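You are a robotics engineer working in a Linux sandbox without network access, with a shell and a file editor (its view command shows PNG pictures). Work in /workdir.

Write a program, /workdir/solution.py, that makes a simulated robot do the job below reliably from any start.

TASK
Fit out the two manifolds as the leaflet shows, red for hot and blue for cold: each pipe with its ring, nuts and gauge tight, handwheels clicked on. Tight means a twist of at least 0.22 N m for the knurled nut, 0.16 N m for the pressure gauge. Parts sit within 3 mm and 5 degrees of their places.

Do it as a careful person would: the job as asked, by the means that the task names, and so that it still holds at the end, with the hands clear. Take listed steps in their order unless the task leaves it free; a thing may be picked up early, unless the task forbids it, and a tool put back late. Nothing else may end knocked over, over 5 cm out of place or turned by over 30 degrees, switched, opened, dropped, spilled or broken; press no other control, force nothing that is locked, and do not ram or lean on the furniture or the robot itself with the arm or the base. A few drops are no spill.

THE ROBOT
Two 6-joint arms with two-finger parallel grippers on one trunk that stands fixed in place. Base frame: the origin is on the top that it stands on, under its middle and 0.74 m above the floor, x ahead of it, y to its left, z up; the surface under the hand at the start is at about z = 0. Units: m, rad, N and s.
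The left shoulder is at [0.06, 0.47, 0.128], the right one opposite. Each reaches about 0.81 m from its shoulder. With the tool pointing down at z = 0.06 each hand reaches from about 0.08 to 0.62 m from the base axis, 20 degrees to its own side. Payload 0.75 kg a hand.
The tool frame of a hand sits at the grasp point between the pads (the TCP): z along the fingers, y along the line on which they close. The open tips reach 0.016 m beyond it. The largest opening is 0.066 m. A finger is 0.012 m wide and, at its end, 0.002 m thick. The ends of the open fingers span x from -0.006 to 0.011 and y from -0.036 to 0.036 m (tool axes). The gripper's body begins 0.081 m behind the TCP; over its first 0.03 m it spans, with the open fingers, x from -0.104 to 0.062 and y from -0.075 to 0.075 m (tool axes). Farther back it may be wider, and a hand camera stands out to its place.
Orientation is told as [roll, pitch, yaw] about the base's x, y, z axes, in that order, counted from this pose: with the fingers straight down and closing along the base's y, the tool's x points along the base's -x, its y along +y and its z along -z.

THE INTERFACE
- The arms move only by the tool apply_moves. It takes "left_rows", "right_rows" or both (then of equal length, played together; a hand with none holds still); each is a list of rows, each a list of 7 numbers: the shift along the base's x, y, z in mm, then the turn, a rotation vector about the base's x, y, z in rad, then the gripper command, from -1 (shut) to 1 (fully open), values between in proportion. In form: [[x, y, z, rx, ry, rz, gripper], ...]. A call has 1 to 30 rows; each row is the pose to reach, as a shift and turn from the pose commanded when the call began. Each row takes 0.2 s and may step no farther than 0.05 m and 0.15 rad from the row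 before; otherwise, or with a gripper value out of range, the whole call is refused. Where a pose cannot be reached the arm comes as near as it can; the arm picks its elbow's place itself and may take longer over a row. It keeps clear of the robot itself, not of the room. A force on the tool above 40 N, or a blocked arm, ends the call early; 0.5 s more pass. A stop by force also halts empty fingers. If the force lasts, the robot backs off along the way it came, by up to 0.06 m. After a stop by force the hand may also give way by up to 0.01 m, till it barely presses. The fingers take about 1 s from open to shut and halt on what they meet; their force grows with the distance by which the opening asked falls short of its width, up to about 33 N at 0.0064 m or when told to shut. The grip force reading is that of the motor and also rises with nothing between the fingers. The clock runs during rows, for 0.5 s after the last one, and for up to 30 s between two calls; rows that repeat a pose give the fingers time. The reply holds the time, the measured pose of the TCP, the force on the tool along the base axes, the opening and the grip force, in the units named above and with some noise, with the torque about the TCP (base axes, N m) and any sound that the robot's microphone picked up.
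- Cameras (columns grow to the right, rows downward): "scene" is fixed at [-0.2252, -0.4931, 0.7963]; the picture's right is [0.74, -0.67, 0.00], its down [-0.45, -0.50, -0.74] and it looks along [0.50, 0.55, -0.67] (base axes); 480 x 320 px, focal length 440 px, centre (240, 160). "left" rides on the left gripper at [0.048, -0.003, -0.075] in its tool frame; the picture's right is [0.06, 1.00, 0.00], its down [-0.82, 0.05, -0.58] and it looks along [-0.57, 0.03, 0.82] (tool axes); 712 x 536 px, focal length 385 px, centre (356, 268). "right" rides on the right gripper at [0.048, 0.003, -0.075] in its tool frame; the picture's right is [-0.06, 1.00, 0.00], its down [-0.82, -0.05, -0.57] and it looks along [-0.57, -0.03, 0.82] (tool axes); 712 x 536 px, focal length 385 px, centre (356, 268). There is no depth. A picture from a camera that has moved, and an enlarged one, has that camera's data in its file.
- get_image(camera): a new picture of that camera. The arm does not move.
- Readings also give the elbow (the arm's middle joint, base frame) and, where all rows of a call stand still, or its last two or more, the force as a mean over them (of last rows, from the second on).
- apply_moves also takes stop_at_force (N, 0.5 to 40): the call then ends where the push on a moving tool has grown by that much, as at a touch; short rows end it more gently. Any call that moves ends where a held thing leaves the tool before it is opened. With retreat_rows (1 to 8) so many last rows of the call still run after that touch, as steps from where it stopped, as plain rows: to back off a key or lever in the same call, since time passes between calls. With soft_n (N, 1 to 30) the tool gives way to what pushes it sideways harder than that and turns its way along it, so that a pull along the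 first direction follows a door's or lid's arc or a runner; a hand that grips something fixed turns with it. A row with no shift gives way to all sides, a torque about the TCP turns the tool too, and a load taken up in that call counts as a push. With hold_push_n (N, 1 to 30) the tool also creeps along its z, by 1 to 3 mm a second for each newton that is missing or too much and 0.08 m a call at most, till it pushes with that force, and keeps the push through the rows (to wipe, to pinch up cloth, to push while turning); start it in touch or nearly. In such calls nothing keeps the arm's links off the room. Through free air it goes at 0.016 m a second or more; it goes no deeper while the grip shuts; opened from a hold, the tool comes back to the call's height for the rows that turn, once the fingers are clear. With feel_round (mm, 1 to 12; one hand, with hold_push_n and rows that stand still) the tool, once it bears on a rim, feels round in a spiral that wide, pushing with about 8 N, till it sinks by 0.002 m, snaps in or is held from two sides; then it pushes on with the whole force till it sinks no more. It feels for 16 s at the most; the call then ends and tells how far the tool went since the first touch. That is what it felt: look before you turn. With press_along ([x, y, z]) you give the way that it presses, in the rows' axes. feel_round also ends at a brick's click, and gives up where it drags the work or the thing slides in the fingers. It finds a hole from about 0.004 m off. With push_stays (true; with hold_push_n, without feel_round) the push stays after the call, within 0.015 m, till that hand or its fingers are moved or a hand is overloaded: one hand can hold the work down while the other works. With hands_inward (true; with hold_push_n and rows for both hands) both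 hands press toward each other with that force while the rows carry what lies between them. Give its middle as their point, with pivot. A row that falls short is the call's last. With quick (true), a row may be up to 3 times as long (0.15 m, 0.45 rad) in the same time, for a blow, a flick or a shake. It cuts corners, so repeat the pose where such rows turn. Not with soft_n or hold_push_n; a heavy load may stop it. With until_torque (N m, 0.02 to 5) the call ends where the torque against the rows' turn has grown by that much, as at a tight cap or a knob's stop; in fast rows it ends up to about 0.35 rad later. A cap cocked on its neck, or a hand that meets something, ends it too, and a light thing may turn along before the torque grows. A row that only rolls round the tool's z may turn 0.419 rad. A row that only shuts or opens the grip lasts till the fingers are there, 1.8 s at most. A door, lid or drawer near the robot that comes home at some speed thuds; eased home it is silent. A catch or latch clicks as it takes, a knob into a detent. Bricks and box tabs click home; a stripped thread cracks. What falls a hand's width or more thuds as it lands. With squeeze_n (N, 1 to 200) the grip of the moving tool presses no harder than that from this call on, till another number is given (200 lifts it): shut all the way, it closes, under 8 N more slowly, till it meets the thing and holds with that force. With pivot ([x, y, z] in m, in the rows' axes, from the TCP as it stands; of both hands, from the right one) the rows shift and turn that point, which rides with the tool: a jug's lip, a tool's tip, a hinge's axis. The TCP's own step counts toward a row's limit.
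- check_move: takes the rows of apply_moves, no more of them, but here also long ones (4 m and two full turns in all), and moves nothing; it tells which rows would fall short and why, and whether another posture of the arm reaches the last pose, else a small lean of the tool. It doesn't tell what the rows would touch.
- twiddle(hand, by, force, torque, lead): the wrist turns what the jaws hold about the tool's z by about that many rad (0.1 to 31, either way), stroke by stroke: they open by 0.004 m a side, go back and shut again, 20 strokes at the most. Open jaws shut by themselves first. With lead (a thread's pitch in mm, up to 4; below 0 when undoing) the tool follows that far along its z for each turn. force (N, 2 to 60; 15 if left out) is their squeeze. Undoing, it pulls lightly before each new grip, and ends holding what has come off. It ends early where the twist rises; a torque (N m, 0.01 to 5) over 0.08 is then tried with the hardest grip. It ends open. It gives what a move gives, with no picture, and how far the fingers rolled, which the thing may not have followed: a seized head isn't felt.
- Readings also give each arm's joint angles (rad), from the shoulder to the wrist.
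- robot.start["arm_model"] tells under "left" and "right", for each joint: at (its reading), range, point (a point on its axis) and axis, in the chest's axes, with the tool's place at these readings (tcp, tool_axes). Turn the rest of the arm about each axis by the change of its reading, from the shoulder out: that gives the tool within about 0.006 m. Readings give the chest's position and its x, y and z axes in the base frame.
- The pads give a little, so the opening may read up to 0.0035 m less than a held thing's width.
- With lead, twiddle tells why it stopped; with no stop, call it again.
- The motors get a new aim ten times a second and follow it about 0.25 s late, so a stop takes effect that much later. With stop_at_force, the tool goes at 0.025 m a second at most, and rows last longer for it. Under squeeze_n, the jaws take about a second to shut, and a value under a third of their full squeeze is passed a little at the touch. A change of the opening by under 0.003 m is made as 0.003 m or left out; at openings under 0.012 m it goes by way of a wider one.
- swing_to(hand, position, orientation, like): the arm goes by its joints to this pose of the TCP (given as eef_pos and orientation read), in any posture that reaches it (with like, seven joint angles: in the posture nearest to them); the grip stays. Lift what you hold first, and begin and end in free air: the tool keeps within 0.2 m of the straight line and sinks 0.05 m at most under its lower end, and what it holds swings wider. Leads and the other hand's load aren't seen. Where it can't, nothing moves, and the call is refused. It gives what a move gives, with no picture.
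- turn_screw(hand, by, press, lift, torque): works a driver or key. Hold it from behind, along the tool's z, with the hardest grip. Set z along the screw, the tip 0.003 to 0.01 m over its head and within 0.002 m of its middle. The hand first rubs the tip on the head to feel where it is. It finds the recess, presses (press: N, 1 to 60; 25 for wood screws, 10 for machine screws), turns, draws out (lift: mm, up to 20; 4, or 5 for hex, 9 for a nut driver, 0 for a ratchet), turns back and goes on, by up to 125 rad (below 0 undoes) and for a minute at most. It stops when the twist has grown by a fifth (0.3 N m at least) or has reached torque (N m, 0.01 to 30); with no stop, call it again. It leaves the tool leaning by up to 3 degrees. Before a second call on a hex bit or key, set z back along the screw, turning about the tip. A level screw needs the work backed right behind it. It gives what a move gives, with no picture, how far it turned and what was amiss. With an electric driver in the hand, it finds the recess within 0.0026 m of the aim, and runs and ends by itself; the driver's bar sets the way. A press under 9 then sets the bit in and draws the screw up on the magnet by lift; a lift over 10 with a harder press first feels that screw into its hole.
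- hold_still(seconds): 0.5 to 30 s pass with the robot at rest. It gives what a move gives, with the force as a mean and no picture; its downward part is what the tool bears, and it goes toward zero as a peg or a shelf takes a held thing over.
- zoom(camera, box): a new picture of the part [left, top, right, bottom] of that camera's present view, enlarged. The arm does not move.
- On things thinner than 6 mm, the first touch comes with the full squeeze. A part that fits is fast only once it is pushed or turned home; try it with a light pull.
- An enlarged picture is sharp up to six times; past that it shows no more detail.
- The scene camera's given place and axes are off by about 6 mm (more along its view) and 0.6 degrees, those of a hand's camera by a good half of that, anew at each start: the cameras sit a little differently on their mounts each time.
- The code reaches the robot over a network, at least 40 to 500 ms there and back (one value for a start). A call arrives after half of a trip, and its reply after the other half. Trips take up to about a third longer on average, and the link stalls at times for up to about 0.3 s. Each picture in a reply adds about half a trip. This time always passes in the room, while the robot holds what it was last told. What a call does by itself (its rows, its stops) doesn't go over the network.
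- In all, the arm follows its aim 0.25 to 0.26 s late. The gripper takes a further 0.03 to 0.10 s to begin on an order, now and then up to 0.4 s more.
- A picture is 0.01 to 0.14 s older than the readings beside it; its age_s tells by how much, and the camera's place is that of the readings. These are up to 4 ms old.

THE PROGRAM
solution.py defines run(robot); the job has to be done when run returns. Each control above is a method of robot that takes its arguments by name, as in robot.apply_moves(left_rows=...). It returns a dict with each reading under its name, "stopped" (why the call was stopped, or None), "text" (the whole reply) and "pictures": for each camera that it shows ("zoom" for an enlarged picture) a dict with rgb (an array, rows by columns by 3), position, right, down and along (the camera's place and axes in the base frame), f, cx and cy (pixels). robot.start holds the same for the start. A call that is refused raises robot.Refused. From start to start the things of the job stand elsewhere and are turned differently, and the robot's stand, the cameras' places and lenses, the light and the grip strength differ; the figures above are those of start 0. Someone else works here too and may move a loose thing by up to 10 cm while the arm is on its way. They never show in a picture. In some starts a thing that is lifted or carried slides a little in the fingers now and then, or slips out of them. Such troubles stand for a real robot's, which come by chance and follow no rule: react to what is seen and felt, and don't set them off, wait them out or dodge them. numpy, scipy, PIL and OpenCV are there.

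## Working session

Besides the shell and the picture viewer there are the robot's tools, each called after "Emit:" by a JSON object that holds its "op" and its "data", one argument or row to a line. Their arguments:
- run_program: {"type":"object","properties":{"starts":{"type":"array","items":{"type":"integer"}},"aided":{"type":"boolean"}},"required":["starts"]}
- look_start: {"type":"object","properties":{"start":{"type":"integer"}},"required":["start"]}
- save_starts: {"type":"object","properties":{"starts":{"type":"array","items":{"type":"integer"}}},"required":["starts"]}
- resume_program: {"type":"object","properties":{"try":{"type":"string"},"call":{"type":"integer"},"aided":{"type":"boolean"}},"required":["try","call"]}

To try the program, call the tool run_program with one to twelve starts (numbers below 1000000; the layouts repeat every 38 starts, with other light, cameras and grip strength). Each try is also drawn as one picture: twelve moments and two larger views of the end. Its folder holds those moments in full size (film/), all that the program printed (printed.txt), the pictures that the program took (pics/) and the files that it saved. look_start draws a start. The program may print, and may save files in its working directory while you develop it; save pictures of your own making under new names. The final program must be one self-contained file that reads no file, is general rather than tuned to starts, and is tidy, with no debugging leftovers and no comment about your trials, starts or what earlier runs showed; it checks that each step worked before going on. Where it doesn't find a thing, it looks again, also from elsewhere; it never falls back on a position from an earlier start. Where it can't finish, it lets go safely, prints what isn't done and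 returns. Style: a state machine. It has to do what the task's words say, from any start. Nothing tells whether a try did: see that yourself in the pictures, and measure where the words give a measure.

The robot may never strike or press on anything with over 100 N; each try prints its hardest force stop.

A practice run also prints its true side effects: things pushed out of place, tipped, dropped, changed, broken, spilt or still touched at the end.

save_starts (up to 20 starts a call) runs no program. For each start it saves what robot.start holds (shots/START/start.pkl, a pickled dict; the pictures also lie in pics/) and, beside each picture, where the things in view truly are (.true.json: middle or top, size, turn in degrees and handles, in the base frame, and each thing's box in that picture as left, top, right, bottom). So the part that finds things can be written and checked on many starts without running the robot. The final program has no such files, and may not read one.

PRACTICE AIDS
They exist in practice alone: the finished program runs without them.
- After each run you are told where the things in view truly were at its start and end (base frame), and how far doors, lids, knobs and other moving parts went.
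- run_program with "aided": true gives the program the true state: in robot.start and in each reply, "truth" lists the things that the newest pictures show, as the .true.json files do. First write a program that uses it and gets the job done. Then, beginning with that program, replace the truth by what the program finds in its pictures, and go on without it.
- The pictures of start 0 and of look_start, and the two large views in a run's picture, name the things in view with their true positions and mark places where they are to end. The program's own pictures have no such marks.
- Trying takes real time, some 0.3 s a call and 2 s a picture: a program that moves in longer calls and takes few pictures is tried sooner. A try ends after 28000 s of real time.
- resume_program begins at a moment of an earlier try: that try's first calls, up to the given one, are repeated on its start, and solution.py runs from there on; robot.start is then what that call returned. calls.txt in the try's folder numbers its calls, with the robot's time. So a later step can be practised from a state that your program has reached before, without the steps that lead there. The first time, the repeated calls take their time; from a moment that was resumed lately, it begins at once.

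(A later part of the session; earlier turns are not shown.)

```bash
cd /workdir; cat src/70_job*
```

```text
# ---------------------------------------------------------------- the state machine

class Job:
    """Each state is a method that does one step, checks it, and returns the next state."""
    MOST_SETBACKS, MOST_CARRIES, MOST_VIEWS, TOO_COSTLY = 24, 12, 30, 25
    STROKE, FREE_TURN, MOST_TURN, PAD_MIDDLE = 2.72, 16.5, 36, 3.5 * MM

    def __init__(self, robot):
        self.robot, self.arms = robot, [Arm(robot, side) for side in ('left', 'right')]
        self.arm = self.mounter = self.arms[0]
        self.calibration = Calibration(self.arms)
        self.table = Table(self.calibration)
        self.scout = Scout(self.table, self.arms)
        self.seats, self.undone, self.decoys = list(SEATS), [], []
        self.part = self.hold = self.goal = self.entry = None
        self.start_seat()

    def run(self, state):
        retries = {self.approach: self.choose, self.grasp: self.choose, self.aim: self.carry, self.insert: self.carry,
                   self.set_down: self.carry, self.release: self.check, self.tighten: self.screw,
                   self.screw: self.check, self.press: self.check, self.let_go: self.skip, self.finish: None}
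        while state:
            if self.setbacks > self.MOST_SETBACKS and self.hold is None and state not in (self.finish, self.done):
                state = self.skip
            try:
                state = state()
            except (Halt, self.robot.Refused):
                state = self.recover(retries.get(state, state))

    # -- helpers

    @property
    def seat(self):
        return self.seats[0]

    def start_seat(self):
        self.setbacks, self.carries, self.turned, self.table.failed = 0, 0, 0, []

    def on_seat(self, height):
        return carry(self.calibration.plate, (*self.seat.place, height))

    def missing(self, kind):
        return sum(seat.kind is kind for seat in self.seats) - sum(part.kind is kind for part in self.table.loose)

    def holding(self):
        return abs(self.arm.opening - self.part.kind.width) < 0.004

    def held_point(self, height):
        """A point on the held part's axis, so far above its foot, in the tool's frame."""
        return carry(self.hold, (height - self.part.kind.half) * Z)

    def travel(self, goal, opening=None):
        """Takes the hand, with what it holds, to a pose."""
        arm = self.arm
        if arm.adrift:
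            self.lift(arm.tool()[2, 3] + 0.02)
        fingers = finger_points(round(max(arm.opening, opening or 0), 3))
        if self.hold is not None:
            fingers = np.r_[fingers, part_points(self.part.kind, self.hold)]
        path = Terrain(self.table).route(arm, goal, fingers)
        if opening is not None:
            arm.ask_opening(opening)
        arm.follow(path, rest=True)
        if self.hold is not None and not self.holding():
            raise Halt('the part is gone')

    def lift(self, height):
        """Raises the hand straight up until its tips are at that height."""
        rungs = ladder(self.arm, self.arm.tool(), min(height + TIPS, HIGHEST))
        if rungs:
            self.arm.follow([q for _, q in rungs], rest=True)
        self.arm.anchor()

    def use(self, arm):
        if arm is not self.arm:
            self.travel(parking(self.arm))
            self.arm = arm

    def look(self):
        """Takes a picture with the hand in use, and learns from the plate if it shows."""
        view, rods = self.arm.look(), []
        if self.calibration.place is not None:
            parts = self.table.loose + self.table.mounted
            if self.hold is not None:
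                parts = parts + [Part(self.part.kind, self.arm.tool() @ self.hold)]
            rods = moved_rods(inverse(self.calibration.plate), [part.rod() for part in parts])
        self.calibration.sight(view, rods)
        return view

    def look_out(self, arms):
        """Takes the most telling picture that one of these arms can; an arm must first see the plate."""
        terrain, choices = Terrain(self.table), []
        for arm in arms:
            need = self.table.on_plate(self.scout.cells) * 1.0 if self.calibration.count(arm) < 2 else self.scout.need
            gain, lookout = self.scout.best(arm, terrain, need)
            choices.append((gain * (1.4 if arm is self.arm else 1), arm, lookout))
        _, arm, lookout = max(choices, key=lambda choice: choice[0])
        self.use(arm)
        self.travel(lookout, FULL_OPENING)
        self.scout.note(self.look())

    def upright(self, roll, tips, x):
        """The tool straight down over the seat: its wrist rolled so, its tips at that height, the seat's axis at x."""
        at = self.on_seat(tips + TIPS)
        toward = at - self.arm.shoulder
        axes = about_z(np.arctan2(toward[1], toward[0])) @ DOWN
        axes = axes @ about_z(roll - self.arm.joints(pose(axes, at))[5])
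        return pose(axes, at - x * axes[:, 0])

    def seating(self, terrain, arm, part, hold):
        """The cost and the tool's pose for mounting a part as it is held. One that has fallen over is stood up first."""
        if arm is not self.mounter or lean(part.axis) > 1 and not part.kind.two_way:
            return np.inf, None
        middle = self.on_seat(self.seat.lands + part.kind.half)
        cost, tool = terrain.placing(arm, part.kind, hold, middle, self.seat.rise, self.seat.aside)
        return cost + 2 * tilt(hold) ** 2, tool

    # -- states that find things

    def wake(self):
        for arm in self.arms:
            arm.anchor()
        return self.find_plate

    def find_plate(self):
        other = self.arms[1]
        other.follow([other.joints(parking(other))], rest=True)
        for yaw, y in itertools.product((0, -0.9, 0.9), (0.2, 0.32, 0.1)):
            self.arm.follow([self.arm.joints(pose(about_z(yaw) @ DOWN, (0.24, y, 0.3)))], rest=True)
            view = self.look()
            if self.calibration.place is not None:
                self.scout.focus(self.calibration.plate[:3, 3], 0.42)
                self.scout.note(view)
                return self.survey
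        return self.finish

    def survey(self):
        for arm, count in zip(self.arms, (7, 4)):
            while sum(view.arm is arm for view in self.scout.views) < count:
                self.look_out([arm])
        return self.search

    def search(self):
        """Looks on for the parts whose places aren't known, and takes less sure finds as it goes on."""
        table, scout = self.table, self.scout
        for _ in range(2):
            self.look_out(self.arms)
        views = [locate(view) for view in scout.views]
        for view in views[scout.used:]:
            table.survey(view)
        table.map()
        scout.used, scout.rounds = len(views), scout.rounds + 1
        for kind in dict.fromkeys(seat.kind for seat in self.seats):
            self.gather(kind)
        table.map()
        wanted = any(self.missing(seat.kind) > 0 for seat in self.seats)
        if any(part.kind is self.seat.kind for part in table.loose) and (not wanted or scout.rounds > 3):
            return self.choose
        return self.search if len(views) < self.MOST_VIEWS else self.skip

    def gather(self, kind):
        """Admits the finds of a kind. Upright ones come first, unless a part has just been lost."""
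        scout, finds = self.scout, []
        searches = [(scout.views, kind.rests[:1])]
        if scout.rounds > 3 or self.setbacks and kind is self.seat.kind:
            searches.append((scout.views if scout.rounds == 4 else scout.views[-2:], kind.rests[1:]))
        if scout.rounds > 2 and kind is self.seat.kind:
            searches.append((scout.views[-2:], kind.leans))
        for pictures, ways in searches:
            if self.missing(kind) > 0:
                for part in self.table.spot(pictures, scout.views, kind, ways, scout.covers):
                    letdowns = sum(decoy.kind is kind and norm(decoy.at - part.at) < 0.02 for decoy in self.decoys)
                    finds.append(part.marked_down(0.15 * letdowns))
                self.admit(finds, 0.65)
        self.admit(finds, max(0.65 - 0.05 * scout.rounds, 0.45))

    def admit(self, finds, least):
        """Adds as many of the finds to the loose parts as are missing, but none where something else is known to be."""
        for part in likeliest(finds):
            if part.score > least and self.missing(part.kind) > 0 and self.table.vacant(part.at):
                if all(norm(part.at - other.at) > 0.015 for other in self.table.loose):
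                    self.table.loose.append(part)

    def forget(self, part):
        """Drops a find that did not hold up, and looks anew. If it was unsure, finds there will count for less."""
        self.table.loose.remove(part)
        if part.score < 0.65:
            self.decoys.append(part)
        return self.lost(part.at)

    def lost(self, place):
        self.setbacks += 1
        self.scout.focus(place, 0.14)
        return self.search

    # -- states that fetch a part

    def choose(self):
        """Plans which part to take for the next seat, with which hand and how."""
        if not self.seats:
            return self.finish
        kind = self.seat.kind
        parts = [part for part in self.table.loose if part.kind is kind]
        if not parts:
            self.scout.focus(self.calibration.plate[:3, 3], 0.42)
            return self.search
        at_seat, choices = Terrain(self.table, spare=self.on_seat(0)), []
        clearings = at_seat.clearings(self.mounter)
        for part in parts:
            terrain = Terrain(self.table, but=part)
            choices += [(cost + 1 - part.score, part, arm, tool, hold)
                        for arm in self.arms for cost, tool, hold in terrain.grasps(arm, part)]
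        least, plan = self.TOO_COSTLY, None
        for cost, part, arm, tool, hold in sorted(choices, key=lambda choice: choice[0]):
            onward = self.seating(at_seat, arm, part, hold)[0] if cost < least else np.inf
            if cost + RELAY_COST < min(least, cost + onward):
                onward = min(onward, RELAY_COST + at_seat.setting_down(arm, part, hold, clearings)[0])
            if cost + onward < least:
                least, plan = cost + onward, (part, arm, tool)
        if plan is None:
            self.table.tread(parts[0], 0.012 + 0.003 * self.setbacks)
            self.setbacks += 1
            return self.forget(parts[0])
        self.part, arm, self.goal = plan
        self.use(arm)
        return self.approach

    def approach(self):
        """Looks at the part from just above it."""
        part = self.part
        self.travel(hover_over(self.goal), part.kind.opening)
        found = self.table.identify(self.look(), part)
        change, part.score = gap(part.T, found.T), found.score
        if found.score < 0.45:
            return self.forget(part)
        self.goal = found.T @ inverse(part.T) @ self.goal
        part.T = found.T
        if norm(change[:3]) > 0.007 or norm(change[3:]) > 0.15:
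            self.setbacks += 1
            return self.choose
        return self.grasp

    def grasp(self):
        arm, part = self.arm, self.part
        arm.glide(self.goal, 0.009, touch=True)
        if arm.tool()[2, 3] < self.goal[2, 3] + 0.007:
            arm.settle(self.goal, PINCH, within=1.2 * MM, touch=True)
        miss = carry(arm.tool(), PINCH) - carry(self.goal, PINCH)
        if norm(miss) > 5 * MM or miss[2] > 0.55 * part.kind.half:
            raise Halt('something is in the way')
        arm.relax()
        arm.shut()
        if not self.holding():
            arm.open(part.kind.opening)
            self.table.failed.append(self.goal)
            return self.forget(part)
        self.carries = 0
        hold = inverse(arm.tool()) @ part.T
        if part.kind.two_way and hold[2, 2] > 0:
            hold = hold @ pose(DOWN)
        axis = unit(hold[:3, 2] * (1, 0, 1))
        self.hold = pose(align(hold[:3, 2], axis) @ hold[:3, :3], hold[:3, 3] * (1, 0, 1))
        self.table.loose.remove(part)
        return self.carry

    def carry(self):
        """Decides whether the held part goes to its seat as it is held, or is first stood on the table to be taken anew."""
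        terrain = Terrain(self.table, spare=self.on_seat(0))
        direct, self.goal = self.seating(terrain, self.arm, self.part, self.hold)
        direct += 0.3 * self.carries ** 2
        self.carries += 1
        if self.carries > self.MOST_CARRIES:
            return self.let_go
        if direct > RELAY_COST:
            cost, tool = terrain.setting_down(self.arm, self.part, self.hold, terrain.clearings(self.mounter))
            if cost + RELAY_COST + 1 < direct:
                self.goal = tool
                return self.set_down
        return self.aim if direct < np.inf else self.let_go

    def refit_hold(self, view):
        """Finds how the part sits in the fingers now, and rights the goal by that. Tells whether the goal still does.

        A ring's picture tells little of its angle, so it is taken to have turned only where that fits far better.
        """
        kind, before, mount = self.part.kind, self.hold, self.arm.camera.mount
        best, least = None, 0.5
        for angle in [None] * (kind is RING) + sorted(np.arange(-6, 7) * 0.25, key=abs):
            hold = pose(about_y(angle or 0), PINCH) @ pose(at=-PINCH) @ before
            spread = np.diag([3 * MM, 0.3 * MM, 3 * MM, 0.01, 0.1 * (angle is not None), 0])[:, [0, 2, 1, 3, 4]]
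            spread = np.c_[lever(inverse(hold) @ pose(at=PINCH)) @ spread, (0, 0, 0, 0, 0, 0.2)]
            fit = view.best_fit(kind.shape, inverse(mount) @ hold, spread)
            if fit.share > least:
                best, least = fit, fit.share + 0.05
            if least > 0.7:
                break
        if best is None:
            self.table.failed.append(self.goal)
            return False
        self.hold = mount @ best.T
        axes = align((self.goal @ self.hold)[:3, 2], (self.goal @ before)[:3, 2]) @ self.goal[:3, :3]
        self.goal = pose(axes, (self.goal @ before)[:3, 3] - axes @ self.hold[:3, 3])
        change = gap(before, self.hold)
        return norm(change[:3]) < 0.005 and norm(change[3:5]) < 0.12

    def set_down(self):
        """Puts the held part in a clearing, from where the mounting arm can take it well."""
        arm, kind = self.arm, self.part.kind
        self.travel(raised(self.goal, HOVER))
        if not (self.refit_hold(self.look()) and arm.reaches(self.goal)):
            return self.carry
        arm.glide(raised(self.goal, 0.008), 0.012)
        arm.glide(raised(self.goal, -1.5 * MM), 0.004, touch=True)
        arm.relax()
        planned = self.goal @ self.hold
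        self.table.loose.append(Part(kind, shifted(planned, (arm.tool() @ self.hold - planned)[:3, 3] * (1, 1, 0))))
        self.hold = None
        arm.open(kind.opening)
        self.setbacks += 1
        return self.choose

    # -- states that mount it

    def aim(self):
        """Looks at the held part and at its seat from close by."""
        seat = self.seat
        self.travel(raised(self.goal, seat.rise, seat.aside))
        view = self.look()
        if not self.holding():
            raise Halt('the part is gone')
        if not (self.refit_hold(view) and self.arm.reaches(raised(self.goal, seat.rise))):
            return self.carry
        self.entry = self.on_seat(seat.meets)
        if seat.on_pipe:
            pipe, T = PIPES[seat.manifold], pose(at=self.on_seat(0.1))
            spread = lever(pose(at=-0.035 * Z)) @ np.diag([0.4 * MM, 0.4 * MM, 0.5 * MM, 0.03, 0.03, 0])
            rods = [Part(seat.kind, self.arm.tool() @ self.hold).rod(), (self.on_seat(0), self.on_seat(0.09), 0.012)]
            fit = view.fit(pipe.shape, inverse(view.eye) @ T, spread, (12, 10, 8, 6, 4, 3, 2, 2), moved_rods(inverse(T), rods))
            if fit.share < 0.4:
                raise Halt('the pipe does not show')
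            self.entry = carry(view.eye @ fit.T, pipe.half * Z)
        return self.insert

    def insert(self):
        """Lowers the part in steps, each only a light push beyond where it is. Where it sticks, it tries to the side."""
        arm, seat = self.arm, self.seat
        guide, axes = self.held_point(seat.meets - seat.catches), self.goal[:3, :3]
        end = self.on_seat(seat.lands + seat.meets - seat.catches)

        def at(foot, side=0):
            share = (seat.catches - foot) / (seat.catches - seat.lands)
            point = self.entry + np.clip(share, 0, 1) * (end - self.entry) * (1, 1, 0) + (foot - seat.catches) * Z
            return pose(axes, point + side - axes @ guide)

        arm.glide(at(seat.meets + 0.012), 0.015)
        arm.glide(at(seat.catches + 0.004), 0.008, touch=seat.catches < seat.meets)
        foot, side, stalls = seat.catches + 0.003, 0, 0
        arm.settle(at(foot), guide, touch=seat.catches < seat.meets)
        while stalls < 5 and self.holding():
            sliding = seat.on_pipe and seat.lands + 0.012 < foot < seat.catches - 0.006
            wanted = max(foot - (0.02 if sliding else 0.007), seat.lands + 0.005 if sliding else seat.lands - 0.002)
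            arm.glide(at(wanted, side), 0.008 if sliding else 0.004, touch=True)
            miss = carry(arm.tool(), guide) - carry(at(wanted), guide)
            before, foot = foot, wanted + miss[2]
            if norm(miss[:2]) > 0.007:
                break
            if foot < seat.lands + 0.0015 or foot < seat.lands + 0.0028 and foot > before - 0.001:
                return self.release
            if foot > before - 0.002 and foot > seat.lands + 0.0028:
                side = min(0.6 + 0.7 * self.carries, 2.6) * MM * (stalls > 0) * about_z(1.9 * (stalls + self.setbacks))[:, 0]
                arm.glide(at(foot + 0.002, side), touch=True)
                stalls += 1
        raise Halt('the part did not go in')

    def release(self):
        self.arm.relax()
        self.hold = None
        self.arm.open(self.seat.kind.opening)
        return self.screw if self.seat.twist else self.press if self.seat.clicks else self.check

    def straddle(self, roll, x):
        """Turns the open fingers round the seated part, centred so as not to drag it along, and readies them to grip."""
        arm, tips = self.arm, self.seat.tips
        arm.open(min(self.seat.kind.width + 0.013, FULL_OPENING))
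        arm.settle(self.upright(arm.q[5], tips, 0), within=1.5 * MM, rest=True)
        arm.roll(roll)
        arm.settle(self.upright(roll, tips, x), within=MM)
        arm.relax()

    def screw(self):
        """Runs the part down its thread with a light grip, stroke by stroke, until it resists or the fingers skid."""
        arm = self.arm
        while self.turned < self.MOST_TURN:
            self.straddle(-self.STROKE, 0.5 * MM)
            arm.shut(squeeze=14)
            if not self.holding():
                arm.open(self.seat.kind.opening)
                self.setbacks += 3
                return self.check
            centre = arm.tool()[:2, 3]
            while arm.q[5] < self.STROKE - 0.1:
                before, free = arm.q[5], self.FREE_TURN - self.turned
                pace, span = (0.39, free) if free > 0.5 else (0.08, 0.7)
                stopped = arm.roll(min(before + span, self.STROKE), pace, until_torque=0.12)['stopped']
                self.turned += arm.q[5] - before
                if stopped or arm.twist > 0.17 or norm(arm.tool()[:2, 3] - centre) > 0.003:
                    arm.relax()
                    return self.tighten
            arm.relax()
        self.turned = 0
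        raise Halt('the thread does not take')

    def tighten(self):
        """Twists with the full grip, in small steps, until the wrist reads the torque that is wanted."""
        arm, seat = self.arm, self.seat
        self.straddle(arm.q[5] - np.pi * (arm.q[5] > 1.9), self.PAD_MIDDLE)
        arm.shut()
        start, twists = arm.q[5], [0, 0, 0]
        while np.mean(twists[-3:]) < seat.twist and arm.q[5] - start < 0.7 and len(twists) < 60:
            arm.roll(arm.aim[5] + np.clip((seat.twist - twists[-1]) / 5, 0.012, 0.04))
            twists.append(arm.twist)
        tight = np.mean(twists[-3:]) > 0.9 * seat.twist and self.holding()
        arm.relax()
        arm.open(seat.kind.opening)
        if not tight:
            raise Halt('it is not tight')
        return self.done

    def press(self):
        """Presses on the handwheel's hub with shut fingertips until it clicks."""
        arm, seat = self.arm, self.seat
        top = seat.lands + 2 * seat.kind.half
        self.lift(top + 0.012)
        arm.shut()
        roll = arm.q[5]
        arm.glide(self.upright(roll, top + 0.009, self.PAD_MIDDLE), 0.01)
        arm.settle(self.upright(roll, top + 0.007, self.PAD_MIDDLE), within=MM)
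        for depth in np.arange(0.003, 0.026, 0.0025):
            clicked = 'snap' in arm.glide(self.upright(roll, top - depth, self.PAD_MIDDLE), 0.005, touch=True)['text']
            if clicked or arm.push > 35:
                break
        self.lift(top + 0.02)
        if not clicked:
            raise Halt('there was no click')
        return self.done

    def check(self):
        """Looks whether the part sits on its seat."""
        seat, kind = self.seat, self.seat.kind
        part = Part(kind, pose(at=self.on_seat(seat.lands + kind.half)))
        for roll in (self.arm.q[5], wrap(self.arm.q[5] + 2)):
            tips = max(part.at[2] + kind.half + 0.03, seat.meets + 0.012)
            self.travel(self.upright(np.clip(roll, -2.6, 2.6), tips, -0.012), FULL_OPENING)
            if self.table.seated(self.look(), part):
                return self.screw if seat.twist else self.press if seat.clicks else self.done
        return self.lost(part.at)

    def done(self):
        seat = self.seat
        self.table.mounted.append(Part(seat.kind, pose(at=self.on_seat(seat.home + seat.kind.half))))
        self.seats.pop(0)
        self.start_seat()
        return self.choose

    # -- states for when things go wrong, and the end

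    def recover(self, retry):
        """Backs off after a halt, and goes on with the state 'retry' unless the part was dropped."""
        arm = self.arm
        self.setbacks += 1
        self.table.failed.append(arm.tool() if self.goal is None else self.goal)
        place = arm.tool()[:3, 3]
        try:
            arm.relax()
            if self.hold is None and arm.grip < -0.9:
                arm.open(min(arm.opening + 0.012, FULL_OPENING))
            self.lift(place[2] + 0.03)
        except (Halt, self.robot.Refused):
            self.setbacks += 1
        if self.hold is not None and not self.holding():
            self.hold = None
            over_seat = arm is self.mounter and norm((place - self.on_seat(0))[:2]) < 0.02
            return self.check if over_seat else self.lost(place)
        return retry

    def let_go(self):
        """Lays a part that can't be stood upright on the table just as it is held."""
        arm, kind, axes = self.arm, self.part.kind, self.arm.tool()[:3, :3]
        lowest = (np.r_[finger_points(kind.opening), part_points(kind, self.hold)] @ axes[2]).min()
        terrain = Terrain(self.table)
        tools = [pose(about_z(spin) @ axes, place + (0.002 - lowest) * Z)
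                 for place in terrain.clearings(arm) for spin in SPINS[::2]]
        tool = min(tools, key=lambda T: terrain.rate(arm, T, kind.opening, raised(T, HOVER)), default=arm.tool())
        try:
            self.travel(raised(tool, HOVER))
            arm.glide(tool, 0.008, touch=True)
        finally:
            self.hold = None
            arm.open(kind.opening)
        return self.lost(tool[:3, 3])

    def skip(self):
        """Gives up the present seat and those that build on it."""
        if self.calibration.place is None or not self.seats:
            return self.finish
        self.undone += [seat for seat in self.seats if seat.place == self.seat.place]
        self.seats = [seat for seat in self.seats if seat not in self.undone]
        self.start_seat()
        return self.choose

    def finish(self):
        for seat in self.undone + self.seats:
            print('Not done:', seat.name)
        if self.calibration.place is not None:
            self.travel(parking(self.arm))
        return None


def run(robot):
    job = Job(robot)
    job.run(job.wake)
```

```bash
cd /workdir; cat src/55_table.py src/60_plan.py
```

```text
# ---------------------------------------------------------------- the table and what stands on it

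class Part:
    def __init__(self, kind, T, score=1.0):
        self.kind, self.T, self.score = kind, T, score

    @property
    def at(self):
        return self.T[:3, 3]

    @property
    def axis(self):
        return self.T[:3, 2]

    @property
    def upright(self):
        return self.axis[2] > 0.99

    def marked_down(self, by):
        return Part(self.kind, self.T, self.score - by)

    def rod(self):
        return self.at - self.kind.half * self.axis, self.at + self.kind.half * self.axis, self.kind.radius


def likeliest(parts):
    return sorted(parts, key=lambda part: -part.score)


def quality(view, eye, points):
    """How well a picture, were it taken from that pose, shows the points: best from near and from above."""
    seen = carry(inverse(eye), points)
    distance = norm(seen)
    steepness = (eye[2, 3] - points[..., 2]) / distance
    return view.sees(view.pixel(seen)) * (seen[..., 2] > 0.04) * np.minimum(0.35 / distance, 1.5) * steepness ** 2


def disc(radius):
    return cv2.getStructuringElement(cv2.MORPH_ELLIPSE, (2 * radius + 1, 2 * radius + 1))


class Table:
    """Maps where bare wood was seen and which parts are where, and gives the heights that the hands must clear.

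    'failed' are the tool's poses at which work on the present seat has gone wrong.
    """
    CELL, CORNER, SIZE = 0.003, np.array([-0.06, -0.72]), (290, 540)
    STEEPNESS, BLOCK_HEIGHT, TALLEST, ELBOW_ROOM, REACH = 2.5, 0.03, 0.22, 0.165, 0.7
    RACK_TOP, RACK_HALF = 0.022, (0.036, 0.026)

    def __init__(self, calibration):
        self.calibration, self.loose, self.mounted, self.failed = calibration, [], [], []
        self.cells = grid(*(self.CORNER[k] + self.CELL * np.arange(self.SIZE[k]) for k in (0, 1)), [0])
        self.seen, self.wood, self.warmth = np.zeros((3, len(self.cells)), np.float32)
        self.trodden, self.holes = np.zeros(self.SIZE, np.uint8), []
        self.ground = self.walls(self.trodden)

    def cell(self, points):
        return np.round((points[..., :2] - self.CORNER) / self.CELL).astype(int).clip(0, np.subtract(self.SIZE, 1))

    def on_plate(self, points, margin=0.0):
        return np.all(abs(carry(inverse(self.calibration.plate), points)[..., :2]) < np.add(PLATE_HALF, margin), -1)

    def on_rack(self, points, margin=0.0):
        """The rack is known by the holes in which pipes were seen to stand."""
        if len(self.holes) < 2:
            return np.zeros(points.shape[:-1], bool)
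        a, b = max(itertools.combinations(self.holes, 2), key=lambda pair: norm(pair[0] - pair[1]))
        along = about_z(np.arctan2(*(b - a)[1::-1]))
        offsets = abs((points - (a + b) / 2) @ along)[..., :2] - (norm(b - a) / 2, 0)
        return np.all(offsets < np.add(self.RACK_HALF, margin), -1)

    def floor(self, points):
        """The height of what a thing at each of these places lies on."""
        return np.maximum(PLATE_TOP * self.on_plate(points), self.RACK_TOP * self.on_rack(points))

    def floors(self, place, margin):
        """The heights of all that a thing at that place may rest on, if it reaches out so far."""
        return set(self.floor(place + np.r_[CIRCLE[::3] * margin, [0 * Z]]).tolist())

    def rods(self, but=None):
        parts = [part.rod() for part in self.loose + self.mounted if part is not but]
        return moved_rods(self.calibration.plate, MANIFOLDS.rods) + parts

    def rods_around(self, place):
        """What may hide a part at that place: all but itself and what it sits on."""
        return [(a, b, radius) for a, b, radius in self.rods() if norm((a + b - 2 * place)[:2]) > 0.03]

    def walls(self, bare):
        """A wall may stand to either side, beyond the shoulders and the last bare wood."""
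        y = self.cells[:, 1].reshape(self.SIZE)
        known = [arm.shoulder[1] + arm.sign * self.ELBOW_ROOM for arm in self.calibration.arms]
        known += y[0, bare.sum(0) > 15].tolist()
        return ((y < min(known)) | (y > max(known))).astype(np.float32)

    def survey(self, view):
        """Notes where a picture shows wood. Wooden blocks show by their warmer colour."""
        weight = quality(view, view.eye, self.cells)
        pixels = view.pixel(carry(inverse(view.eye), self.cells + 0.008 * Z))
        r, g, b = view.sample(cv2.blur(view.rgb, (3, 3)), pixels).T
        total = r + g + b + 8
        brown, red = (r - b) / total, (r - g) / total
        wood = weight * ((brown > 0.05) & (brown < 0.27) & (red > 0.015) & (red < 0.62 * brown) & (total > 50))
        self.seen += weight
        if (wood > 0.3).sum() > 500:
            self.wood += wood
            self.warmth += wood * (brown + red - np.median((brown + red)[wood > 0.3]))

    def tread(self, part, margin):
        """Takes the table to be bare that far around a part."""
        ends = [self.cell(end)[::-1].tolist() for end in part.rod()[:2]]
        cv2.line(self.trodden, *ends, 1, 2 * int((part.kind.radius + margin) / self.CELL) + 1)

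    def map(self):
        """Whatever is neither bare wood nor a known thing may rise steeply."""
        for part in self.loose:
            self.tread(part, 0.01)
            standing = part.kind in PIPES.values() and part.upright and part.score > 0.6
            if standing and all(norm(part.at - hole) > 0.03 for hole in self.holes):
                self.holes.append(part.at.copy())
        known = self.on_plate(self.cells, 0.008) | self.on_rack(self.cells, 0.008) | (self.cells[:, 0] < 0.02)
        known |= self.on_plate(self.cells, 0.045) & self.on_rack(self.cells, 0.045)
        for arm in self.calibration.arms:
            known |= norm((self.cells - arm.shoulder)[:, :2]) < BASE_RADIUS + 0.03
        wood = (self.wood > np.maximum(0.25 * self.seen, 0.08)).reshape(self.SIZE)
        bare = cv2.medianBlur(self.trodden | wood | known.reshape(self.SIZE), 5)
        bare = cv2.morphologyEx(bare, cv2.MORPH_OPEN, disc(2))
        _, regions, stats, _ = cv2.connectedComponentsWithStats(bare)
        bare &= stats[regions, cv2.CC_STAT_AREA] > 2000
        warm = (~known & (self.warmth > 0.055 * self.wood + 1e-3)).reshape(self.SIZE) & (1 - self.trodden)
        blocks = self.BLOCK_HEIGHT * cv2.morphologyEx(warm, cv2.MORPH_OPEN, disc(4))
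        cones = np.minimum(self.STEEPNESS * self.CELL * cv2.distanceTransform(1 - bare, cv2.DIST_L2, 5), self.TALLEST)
        self.ground = np.maximum.reduce([cones, blocks, self.walls(bare & wood)]).astype(np.float32)

    def heights(self, but=None, spare=None):
        """The obstacles, but for one part and its floor, and for what stands upright within 2 cm of the place 'spare'."""
        floors = self.floor(self.cells).reshape(self.SIZE)
        heights = np.maximum(self.ground, floors * (floors > (self.floor(but.at) if but else 0)), dtype=np.float32)
        robot = [(arm.shoulder * (1, 1, 0), arm.shoulder * (1, 1, 0) + top * Z, radius) for arm in self.calibration.arms
                 for top, radius in ((0.027, BASE_RADIUS), (0.17, TURRET_RADIUS))] + [MAST]
        for a, b, radius in self.rods(but) + robot:
            if spare is None or max(norm((a - spare)[:2]), norm((b - spare)[:2])) > 0.02:
                stamp = np.zeros(self.SIZE, np.float32)
                top = max(a[2], b[2]) + radius * norm(unit(b - a)[:2])
                cv2.line(stamp, self.cell(a)[::-1].tolist(), self.cell(b)[::-1].tolist(), top, round(2 * radius / self.CELL))
                heights = np.maximum(heights, stamp)
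        return heights

    # -- finding parts

    def rate(self, views, kind, T, reach, covers=()):
        """Tries shifts of a part along the table, and gives the one that most of its edges bear out."""
        rods = self.rods_around(T[:3, 3])
        rated = [(quality(view, view.eye, T[:3, 3]), view) for view in views]
        rated = sorted((item for item in rated if item[0] > 0.05), key=lambda item: -item[0])[:5]
        rated = [item for item in rated if not hidden(T[None, :3, 3], item[1].eye[:3, 3], rods)[0]]
        for step, count in ((reach / 5, 5), (reach / 15, 2)):
            shifts = grid(*[step * np.arange(-count, count + 1)] * 2, [0])
            shown, matched = np.full(len(shifts), 4.0), np.zeros(len(shifts))
            for weight, view in rated:
                counts = view.match(kind.shape, inverse(view.eye) @ T, shifts @ view.eye[:3, :3], covers)
                shown, matched = shown + weight ** 2 * counts[0], matched + weight ** 2 * counts[1]
            scores = matched / shown
            T = shifted(T, shifts[np.argmax(scores + 0.1 * shown / shown.max() - 0.2 * norm(shifts))])
        return Part(kind, T, scores.max())

    def blobs(self, views, kind, colour, height):
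        """Where patches of that colour and about the kind's size are, if they are at that height."""
        places, end = [], np.pi * kind.radius ** 2
        for view in views:
            _, _, stats, middles = cv2.connectedComponentsWithStats(view.paint(colour))
            rays = view.ray(middles) @ view.eye[:3, :3].T
            depths = (height - view.eye[2, 3]) / np.minimum(rays[:, 2], -1e-3)
            areas = stats[:, cv2.CC_STAT_AREA] * (depths / view.f) ** 2
            found = view.eye[:3, 3] + rays * depths[:, None]
            likely = (areas > 0.2 * end) & (areas < 2 * end + 8 * kind.radius * kind.half)
            near = np.min([norm((found - arm.shoulder)[:, :2]) for arm in self.calibration.arms], 0) < self.REACH
            for place in found[likely & near & (quality(view, view.eye, found) > 0.15)]:
                if self.ground[tuple(self.cell(place))] < 0.07 and all(norm(place - other) > 0.007 for other in places):
                    places.append(place)
        return places

    @staticmethod
    def attitudes(kind, angle):
        """The axes of a part that leans at that angle, each way round."""
        count = int(12 * np.sin(angle) * (1 + kind.half / kind.radius) ** 0.5) * 2 or 1
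        yaws = np.arange(count // 2 if kind.two_way and angle > 1.5 else count) * 2 * np.pi / count
        return [about_z(yaw) @ about_y(angle) for yaw in yaws]

    def spot(self, fresh, views, kind, ways, area):
        """All in the fresh views and in the area that may be a part of that kind, lying in one of those ways."""
        found = []
        for way, floor in itertools.product(ways, (0, PLATE_TOP, self.RACK_TOP)):
            colour, face = (kind.colour, kind.face) if way.angle < 1.2 else (kind.back, 0)
            for place in self.blobs(fresh, kind, colour, floor + way.height + face * np.cos(way.angle)):
                if area(place) and floor in self.floors(place, way.span) and self.vacant(place):
                    for axes in self.attitudes(kind, way.angle):
                        part = self.rate(views, kind, pose(axes, place - face * axes[:, 2]), 0.014)
                        found.append(part.marked_down(way.rarity + 0.05 * (floor > 0 and way.angle > 0)))
        return found

    def vacant(self, place):
        return not hidden(place[None] * (1, 1, 0), place + Z, self.rods() + [MAST])[0]

    def examine(self, view, part, reach):
        """Fits a part in a close picture, within 'reach' of where it is thought to be."""
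        rods = [rod for rod in self.rods(part) if norm(rod[0] + rod[1] - 2 * part.at) > 0.02]
        rough = self.rate([view], part.kind, part.T, reach, moved_rods(inverse(part.T), rods))
        plumb = abs(part.axis[2]) > 0.99
        sway = 0.01 if plumb else 0.15
        spread = np.diag([2 * MM, 2 * MM, 1.5 * MM, sway, sway, 0.2])
        spread[:3] = part.T[:3, :3].T @ spread[:3]
        fit = view.best_fit(part.kind.shape, inverse(view.eye) @ rough.T, spread, moved_rods(inverse(rough.T), rods))
        T = view.eye @ fit.T
        axes = part.T[:3, :3] if plumb else about_z(np.arctan2(T[1, 2], T[0, 2])) @ about_y(lean(T[:3, 2]))
        return Part(part.kind, pose(axes, T[:3, 3]), (rough.score + fit.share) / 2)

    def identify(self, view, part):
        """Fits a part in a close picture. Unless it plainly stands upright, tries all the ways that it can lie."""
        kind, guesses = part.kind, []
        found = self.examine(view, part, 0.015).marked_down(0 if part.upright else 0.06)
        if found.score > 0.65 and found.upright:
            return found
        for way in kind.rests + kind.leans:
            for floor in self.floors(part.at, way.span):
                tries = [self.rate([view], kind, pose(axes, (*part.at[:2], floor + way.height)), 0.015)
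                         for axes in self.attitudes(kind, way.angle)]
                guesses += [(guess, way.rarity) for guess in likeliest(tries)[:2]]
        guesses.sort(key=lambda item: item[1] - item[0].score)
        other = likeliest(self.examine(view, guess, 0.005).marked_down(rarity) for guess, rarity in guesses[:12])[0]
        return other if other.score > max(found.score + 0.03, 0.6) else found

    def seated(self, view, part):
        """Whether a part shows on its seat. A red pipe's edge on brass looks like a thin ring, so a ring's face must show."""
        found = self.examine(view, part, 0.003)
        if part.kind is not RING:
            return found.score > 0.5
        face = carry(found.T, np.r_[CIRCLE * 0.0103 + 0.0045 * Z, CIRCLE * 0.0112 + 0.002 * Z])
        rods = [found.rod(), (found.at, found.at + 0.056 * Z, 0.0085)]
        pixels = view.pixel(carry(inverse(view.eye), face[~hidden(face, view.eye[:3, 3], rods)]))
        return found.score > 0.6 and view.sample(view.paint(COPPER), pixels).sum() > 0.53 * view.sees(pixels).sum()


# ---------------------------------------------------------------- planning

PINCH, TIPS = np.array([3.5, 0, 11]) * MM, 0.016
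BODY = np.r_[grid(np.linspace(-0.104, 0.062, 15), np.linspace(-0.075, 0.075, 13), [-0.079]),
             grid(np.linspace(-0.104, 0.062, 5), np.linspace(-0.075, 0.075, 5), [-0.111]),
             grid([0.04, 0.068], [-0.022, 0, 0.022], [-0.066, -0.09])]
LINK = 0.035 * np.r_[np.eye(3), -np.eye(3)]
HAND_BALLS = np.array([(x, side * y, z, radius) for side in (1, -1) for x, y, z, radius in
                       ((2, 22, 4, 18), (-29, 25, -74, 27), (2, 30, -54, 37))]) * MM
STEEPEST, HOVER, HIGHEST, RELAY_COST = 1.05, 0.045, 0.32, 2.5


@functools.lru_cache(32)
def finger_points(opening):
    one = np.vstack([grid(np.linspace(max(-1.5 - 0.37 * t, -25), min(9 + 0.2 * t, 22), 3),
                          (0.1 * t, min(2 + 0.42 * t, 9 + 0.25 * t)), [-t]) for t in (0, 5, 10, 16, 24, 33, 43, 54, 66, 80)])
    one = one * MM + (0, opening / 2, TIPS)
    return np.r_[one, one * (1, -1, 1)]


def part_points(kind, hold):
    rim = CIRCLE[::3] * kind.radius
    return carry(hold, np.r_[rim + kind.half * Z, rim - kind.half * Z])


def hold_at(kind, angle):
    """The pose in the tool of a part that is held with its axis at that angle to the fingers."""
    return pose(about_y(angle) @ DOWN, PINCH) @ pose(at=-kind.pinch * Z)


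def tilt(tool):
    return lean(-tool[:3, 2])


def parking(arm):
    return pose(DOWN, arm.shoulder * (1, 1, 0) + (0.28, -0.03 * arm.sign, 0.3))


def hover_over(tool):
    return shifted(tool, HOVER * unit(Z - tool[:3, 2]))


def raised(tool, rise, aside=0.0):
    """The pose so much higher, and drawn back until a pipe under the held part is so far 'aside' of it for the camera."""
    ahead = tool[:3, 0] * (1, 1, 0)
    return shifted(tool, rise * Z - (aside and aside + 0.025 * tool[2, 0]) * ahead / (ahead @ ahead))


def leeway(arm, tool):
    """How much nearer the arm would let its hand come to its own base or to the mast."""
    balls = carry(tool, HAND_BALLS[:, :3])
    return min((norm(balls - centre) - HAND_BALLS[:, 3]).min() - radius
               for centre, radius in (((*arm.shoulder[:2], 0.054), 0.105), (0.042 * Z, 0.049)))


def ladder(arm, T, top):
    """Joint angles that lift the tool from T to that height, drawing it in or out where the arm needs that."""
    rungs = []
    while T[2, 3] < top - 0.002:
        T = shifted(T, min(0.012 + 0.006 * len(rungs), 0.028, top - T[2, 3]) * Z)
        outward = unit((T[:3, 3] - arm.shoulder) * (1, 1, 0))
        choices = (shifted(T, k * MM * outward) for k in (0, -5, 5, -10, 10, -20, 20, -35, 35))
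        T = next((choice for choice in choices if arm.reaches(choice)), None)
        if T is None:
            break
        rungs.append((T[2, 3], arm.joints(T)))
    return rungs


class Terrain:
    """A height map, and the poses and routes that keep a hand clear of it."""
    MARGINS = np.array([-3, -1, 0, 1, 2, 3, 5, 7, 10])

    def __init__(self, table, but=None, spare=None):
        self.table, self.heights = table, table.heights(but, spare)
        heights = np.where(self.heights > 0, self.heights, np.float32(-1))
        self.layers = np.array([(cv2.dilate if k > 0 else cv2.erode)(heights, disc(abs(k))) + k * table.CELL
                                for k in self.MARGINS.tolist()])

    def clearance(self, points):
        i, j = self.table.cell(points).T
        return np.r_[-6, self.MARGINS][(points[:, 2] > self.layers[:, i, j]).all(1).sum()] * self.table.CELL

    def crowding(self, arm, tool, fingers, passing=False):
        """Near 0 with room to spare, 4 at a touch, more in a collision. Fingers need more room in passing."""
        q = arm.backward(tool)
        places = arm.chain(q)[0]
        corner = arm.shoulder + 0.3 * (about_z(q[0]) @ about_y(q[1]))[:, 2]
        links = np.r_[np.linspace(places[2], places[3], 7), [carry(tool, -0.15 * Z), corner]]
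        body = np.r_[carry(tool, BODY), (links[:, None] + LINK).reshape(-1, 3)]
        fingers = carry(tool, fingers)
        wide = min(self.clearance(body), body[:, 2].min())
        if passing:
            return 4 * np.exp(-min(wide, self.clearance(fingers), fingers[:, 2].min()) / 0.007)
        return 4 * np.exp(-np.array([wide / 0.007, self.clearance(fingers) / 0.003, leeway(arm, tool) / 0.006])).sum()

    def route(self, arm, goal, fingers):
        """The joint path to a pose: straight up, across at the lowest height with room, straight down."""
        start = arm.tool()
        ups, downs = ([(T[2, 3], q)] + ladder(arm, T, HIGHEST) for T, q in ((start, arm.q), (goal, arm.joints(goal))))
        best = np.inf, None
        for height in np.arange(min(start[2, 3], goal[2, 3]), HIGHEST + 0.05, 0.025):
            up, down = ([q for _, q in rungs[:1 + sum(z < height - 0.004 for z, _ in rungs)]] for rungs in (ups, downs))
            swing = np.linspace(up[-1], down[-1], int(abs((down[-1] - up[-1]) * (1, 1, 1, 0.5, 0.5, 0.2)).max() / 0.04) + 2)
            cost = sum(self.crowding(arm, arm.forward(q + arm.errors[:6]), fingers, True) - 0.054 for q in swing)
            if cost + 3 * height < best[0]:
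                best = cost + 3 * height, up[1:] + up[-1:] + down[-1:] + down[::-1]
            if cost < 0.1:
                break
        return best[1]

    def rate(self, arm, tool, opening, *above):
        """The cost of working at a pose that is reached from the poses 'above'."""
        if tilt(tool) > STEEPEST or not (arm.reaches(tool, 0.06) and all(arm.reaches(T, 0.04) for T in above)):
            return np.inf
        q, fingers = arm.backward(tool), finger_points(opening)
        stretch = max(0.95 - min(arm.backward(T)[2] for T in (tool, *above)), 0) / 0.3
        failures = sum(norm(gap(tool, other) * (30, 30, 30, 1, 1, 1)) < 0.5 for other in self.table.failed)
        return (max(self.crowding(arm, T, fingers) for T in (tool, above[0])) + 1.5 * failures
                + 0.8 * tilt(tool) ** 2 + stretch ** 2 + 0.03 * q[5] ** 2 + 3 * max(abs(q[5]) - 2.5, 0))

    def grasps(self, arm, part):
        """For each angle in the hand, the cheapest way to take a part: cost, tool pose and the part's pose in it."""
        kind, found = part.kind, []
        floor = self.table.floor(part.at)
        for angle in np.arange(-3, 3.01, 0.2):
            best = np.inf, None, None
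            for flip, spin in itertools.product((np.eye(3), DOWN)[:1 + kind.two_way], SPINS):
                T = part.T @ pose(flip @ about_z(spin))
                tool = T @ inverse(hold_at(kind, angle))
                if tilt(tool) < STEEPEST and abs(tool[2, 1]) < 0.2:
                    lift = max(floor + MM - carry(tool, finger_points(kind.opening))[:, 2].min(), 0)
                    tool = shifted(tool, lift * Z)
                    cost = self.rate(arm, tool, kind.opening, hover_over(tool)) + (lift / 0.004) ** 2
                    if cost < best[0]:
                        best = cost, tool, inverse(tool) @ T
            if best[0] < np.inf:
                found.append(best)
        return found

    def placing(self, arm, kind, hold, middle, rise, aside=0.0):
        """The cheapest way to bring a held part down, its z up and its middle at a place: cost and tool pose."""
        tools = [pose(about_z(spin), middle) @ inverse(hold) for spin in SPINS]
        return min(((self.rate(arm, tool, kind.opening, raised(tool, rise, aside), raised(tool, rise)), tool)
                    for tool in tools), key=lambda item: item[0])

    def clearings(self, mounter):
        """Free places on the table where the mounting arm can take a part from straight above, the best first."""
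        room = cv2.distanceTransform((self.heights == 0).astype(np.uint8), cv2.DIST_L2, 5).ravel() * self.table.CELL
        cells = self.table.cells
        reach = norm((cells - mounter.shoulder)[:, :2])
        worth = np.minimum(room, 0.06) - 0.05 * norm(cells - self.table.calibration.plate[:3, 3])
        worth[(reach < 0.25) | (reach > 0.53) | (cells[:, 0] < 0.1) | (room < 0.035)] = -1
        places = []
        while len(places) < 12 and worth.max() > -1:
            places.append(cells[worth.argmax()])
            worth[norm(cells - places[-1]) < 0.05] = -1
        return places

    def setting_down(self, arm, part, hold, places):
        """The cheapest way to put a held part in one of the clearings, upright or more so than it lay: cost and tool pose."""
        best = np.inf, None
        for angle, height, *_ in part.kind.rests:
            righted = pose(about_y(angle * np.sign(hold[0, 2])) @ hold[:3, :3], hold[:3, 3])
            if angle and angle > lean(part.axis) - 0.3 or tilt(righted) > STEEPEST:
                continue
            for rank, place in enumerate(places):
                extra = 0.1 * rank + RELAY_COST * angle
                if best[0] < extra + 0.8 * tilt(righted) ** 2 + 0.5:
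                    break
                cost, tool = self.placing(arm, part.kind, righted, place + height * Z, HOVER)
                best = min(best, (cost + extra, tool), key=lambda item: item[0])
        return best


class Scout:
    """Picks the poses from which a hand's camera shows most of what has not been seen well yet."""

    def __init__(self, table, arms):
        self.table, self.cells = table, grid(np.arange(0, 0.72, 0.025), np.arange(-0.5, 0.8, 0.025), [0])
        self.lookouts = {arm: self.find_lookouts(arm) for arm in arms}
        self.shown = {arm: np.array([quality(arm.camera.sample, T @ arm.camera.mount, self.cells)
                                     for T in self.lookouts[arm]], np.float32) for arm in arms}
        self.focus(np.zeros(3), 1)

    @staticmethod
    def find_lookouts(arm):
        found = []
        for heading, reach, pitch, roll in grid(np.radians(np.arange(-75, 16, 15)) * arm.sign, [0.24, 0.32, 0.4, 0.47],
                                                [-0.3, 0, 0.3], [-2.6, -1.5, 0, 1.5, 2.6]):
            T = pose(about_z(heading) @ about_y(-pitch) @ about_z(roll) @ DOWN,
                     arm.shoulder * (1, 1, 0) + about_z(heading) @ (reach, 0, 0.28))
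            if arm.reaches(T, 0.1):
                found.append(T)
        return found

    def focus(self, centre, radius):
        """Forgets the pictures so far, and wants to see the table around a place."""
        self.need = 1 / (1 + (norm((self.cells - centre)[:, :2]) / radius) ** 4)
        self.centre, self.radius, self.views, self.used, self.rounds = centre, radius, [], 0, 0

    def covers(self, places):
        """Whether the places are in the area that is searched, which widens round by round."""
        return norm((places - self.centre)[..., :2]) < min(2 * self.radius, 0.46) + 0.025 * self.rounds

    def best(self, arm, terrain, need):
        """The gain and the pose of the arm's best lookout that is clear of the terrain."""
        gains = self.shown[arm] @ need
        for k, T in enumerate(self.lookouts[arm]):
            gains[k] *= 1 - 0.03 * abs(arm.backward(T) - arm.q).sum()
            gains[k] *= all(view.arm is not arm or norm(gap(view.eye, T @ arm.camera.mount) * (8, 8, 8, 1, 1, 1)) > 0.4
                            for view in self.views)
        for k in np.argsort(-gains):
            if terrain.crowding(arm, self.lookouts[arm][k], finger_points(FULL_OPENING), True) < 0.3:
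                return gains[k], self.lookouts[arm][k]
        raise Halt('no lookout is clear')

    def note(self, view):
        self.views.append(view)
        shown = ~hidden(self.cells + 0.015 * Z, view.eye[:3, 3], self.table.rods())
        self.need *= 1 - 0.6 * shown * np.minimum(quality(view, view.eye, self.cells), 1)
```

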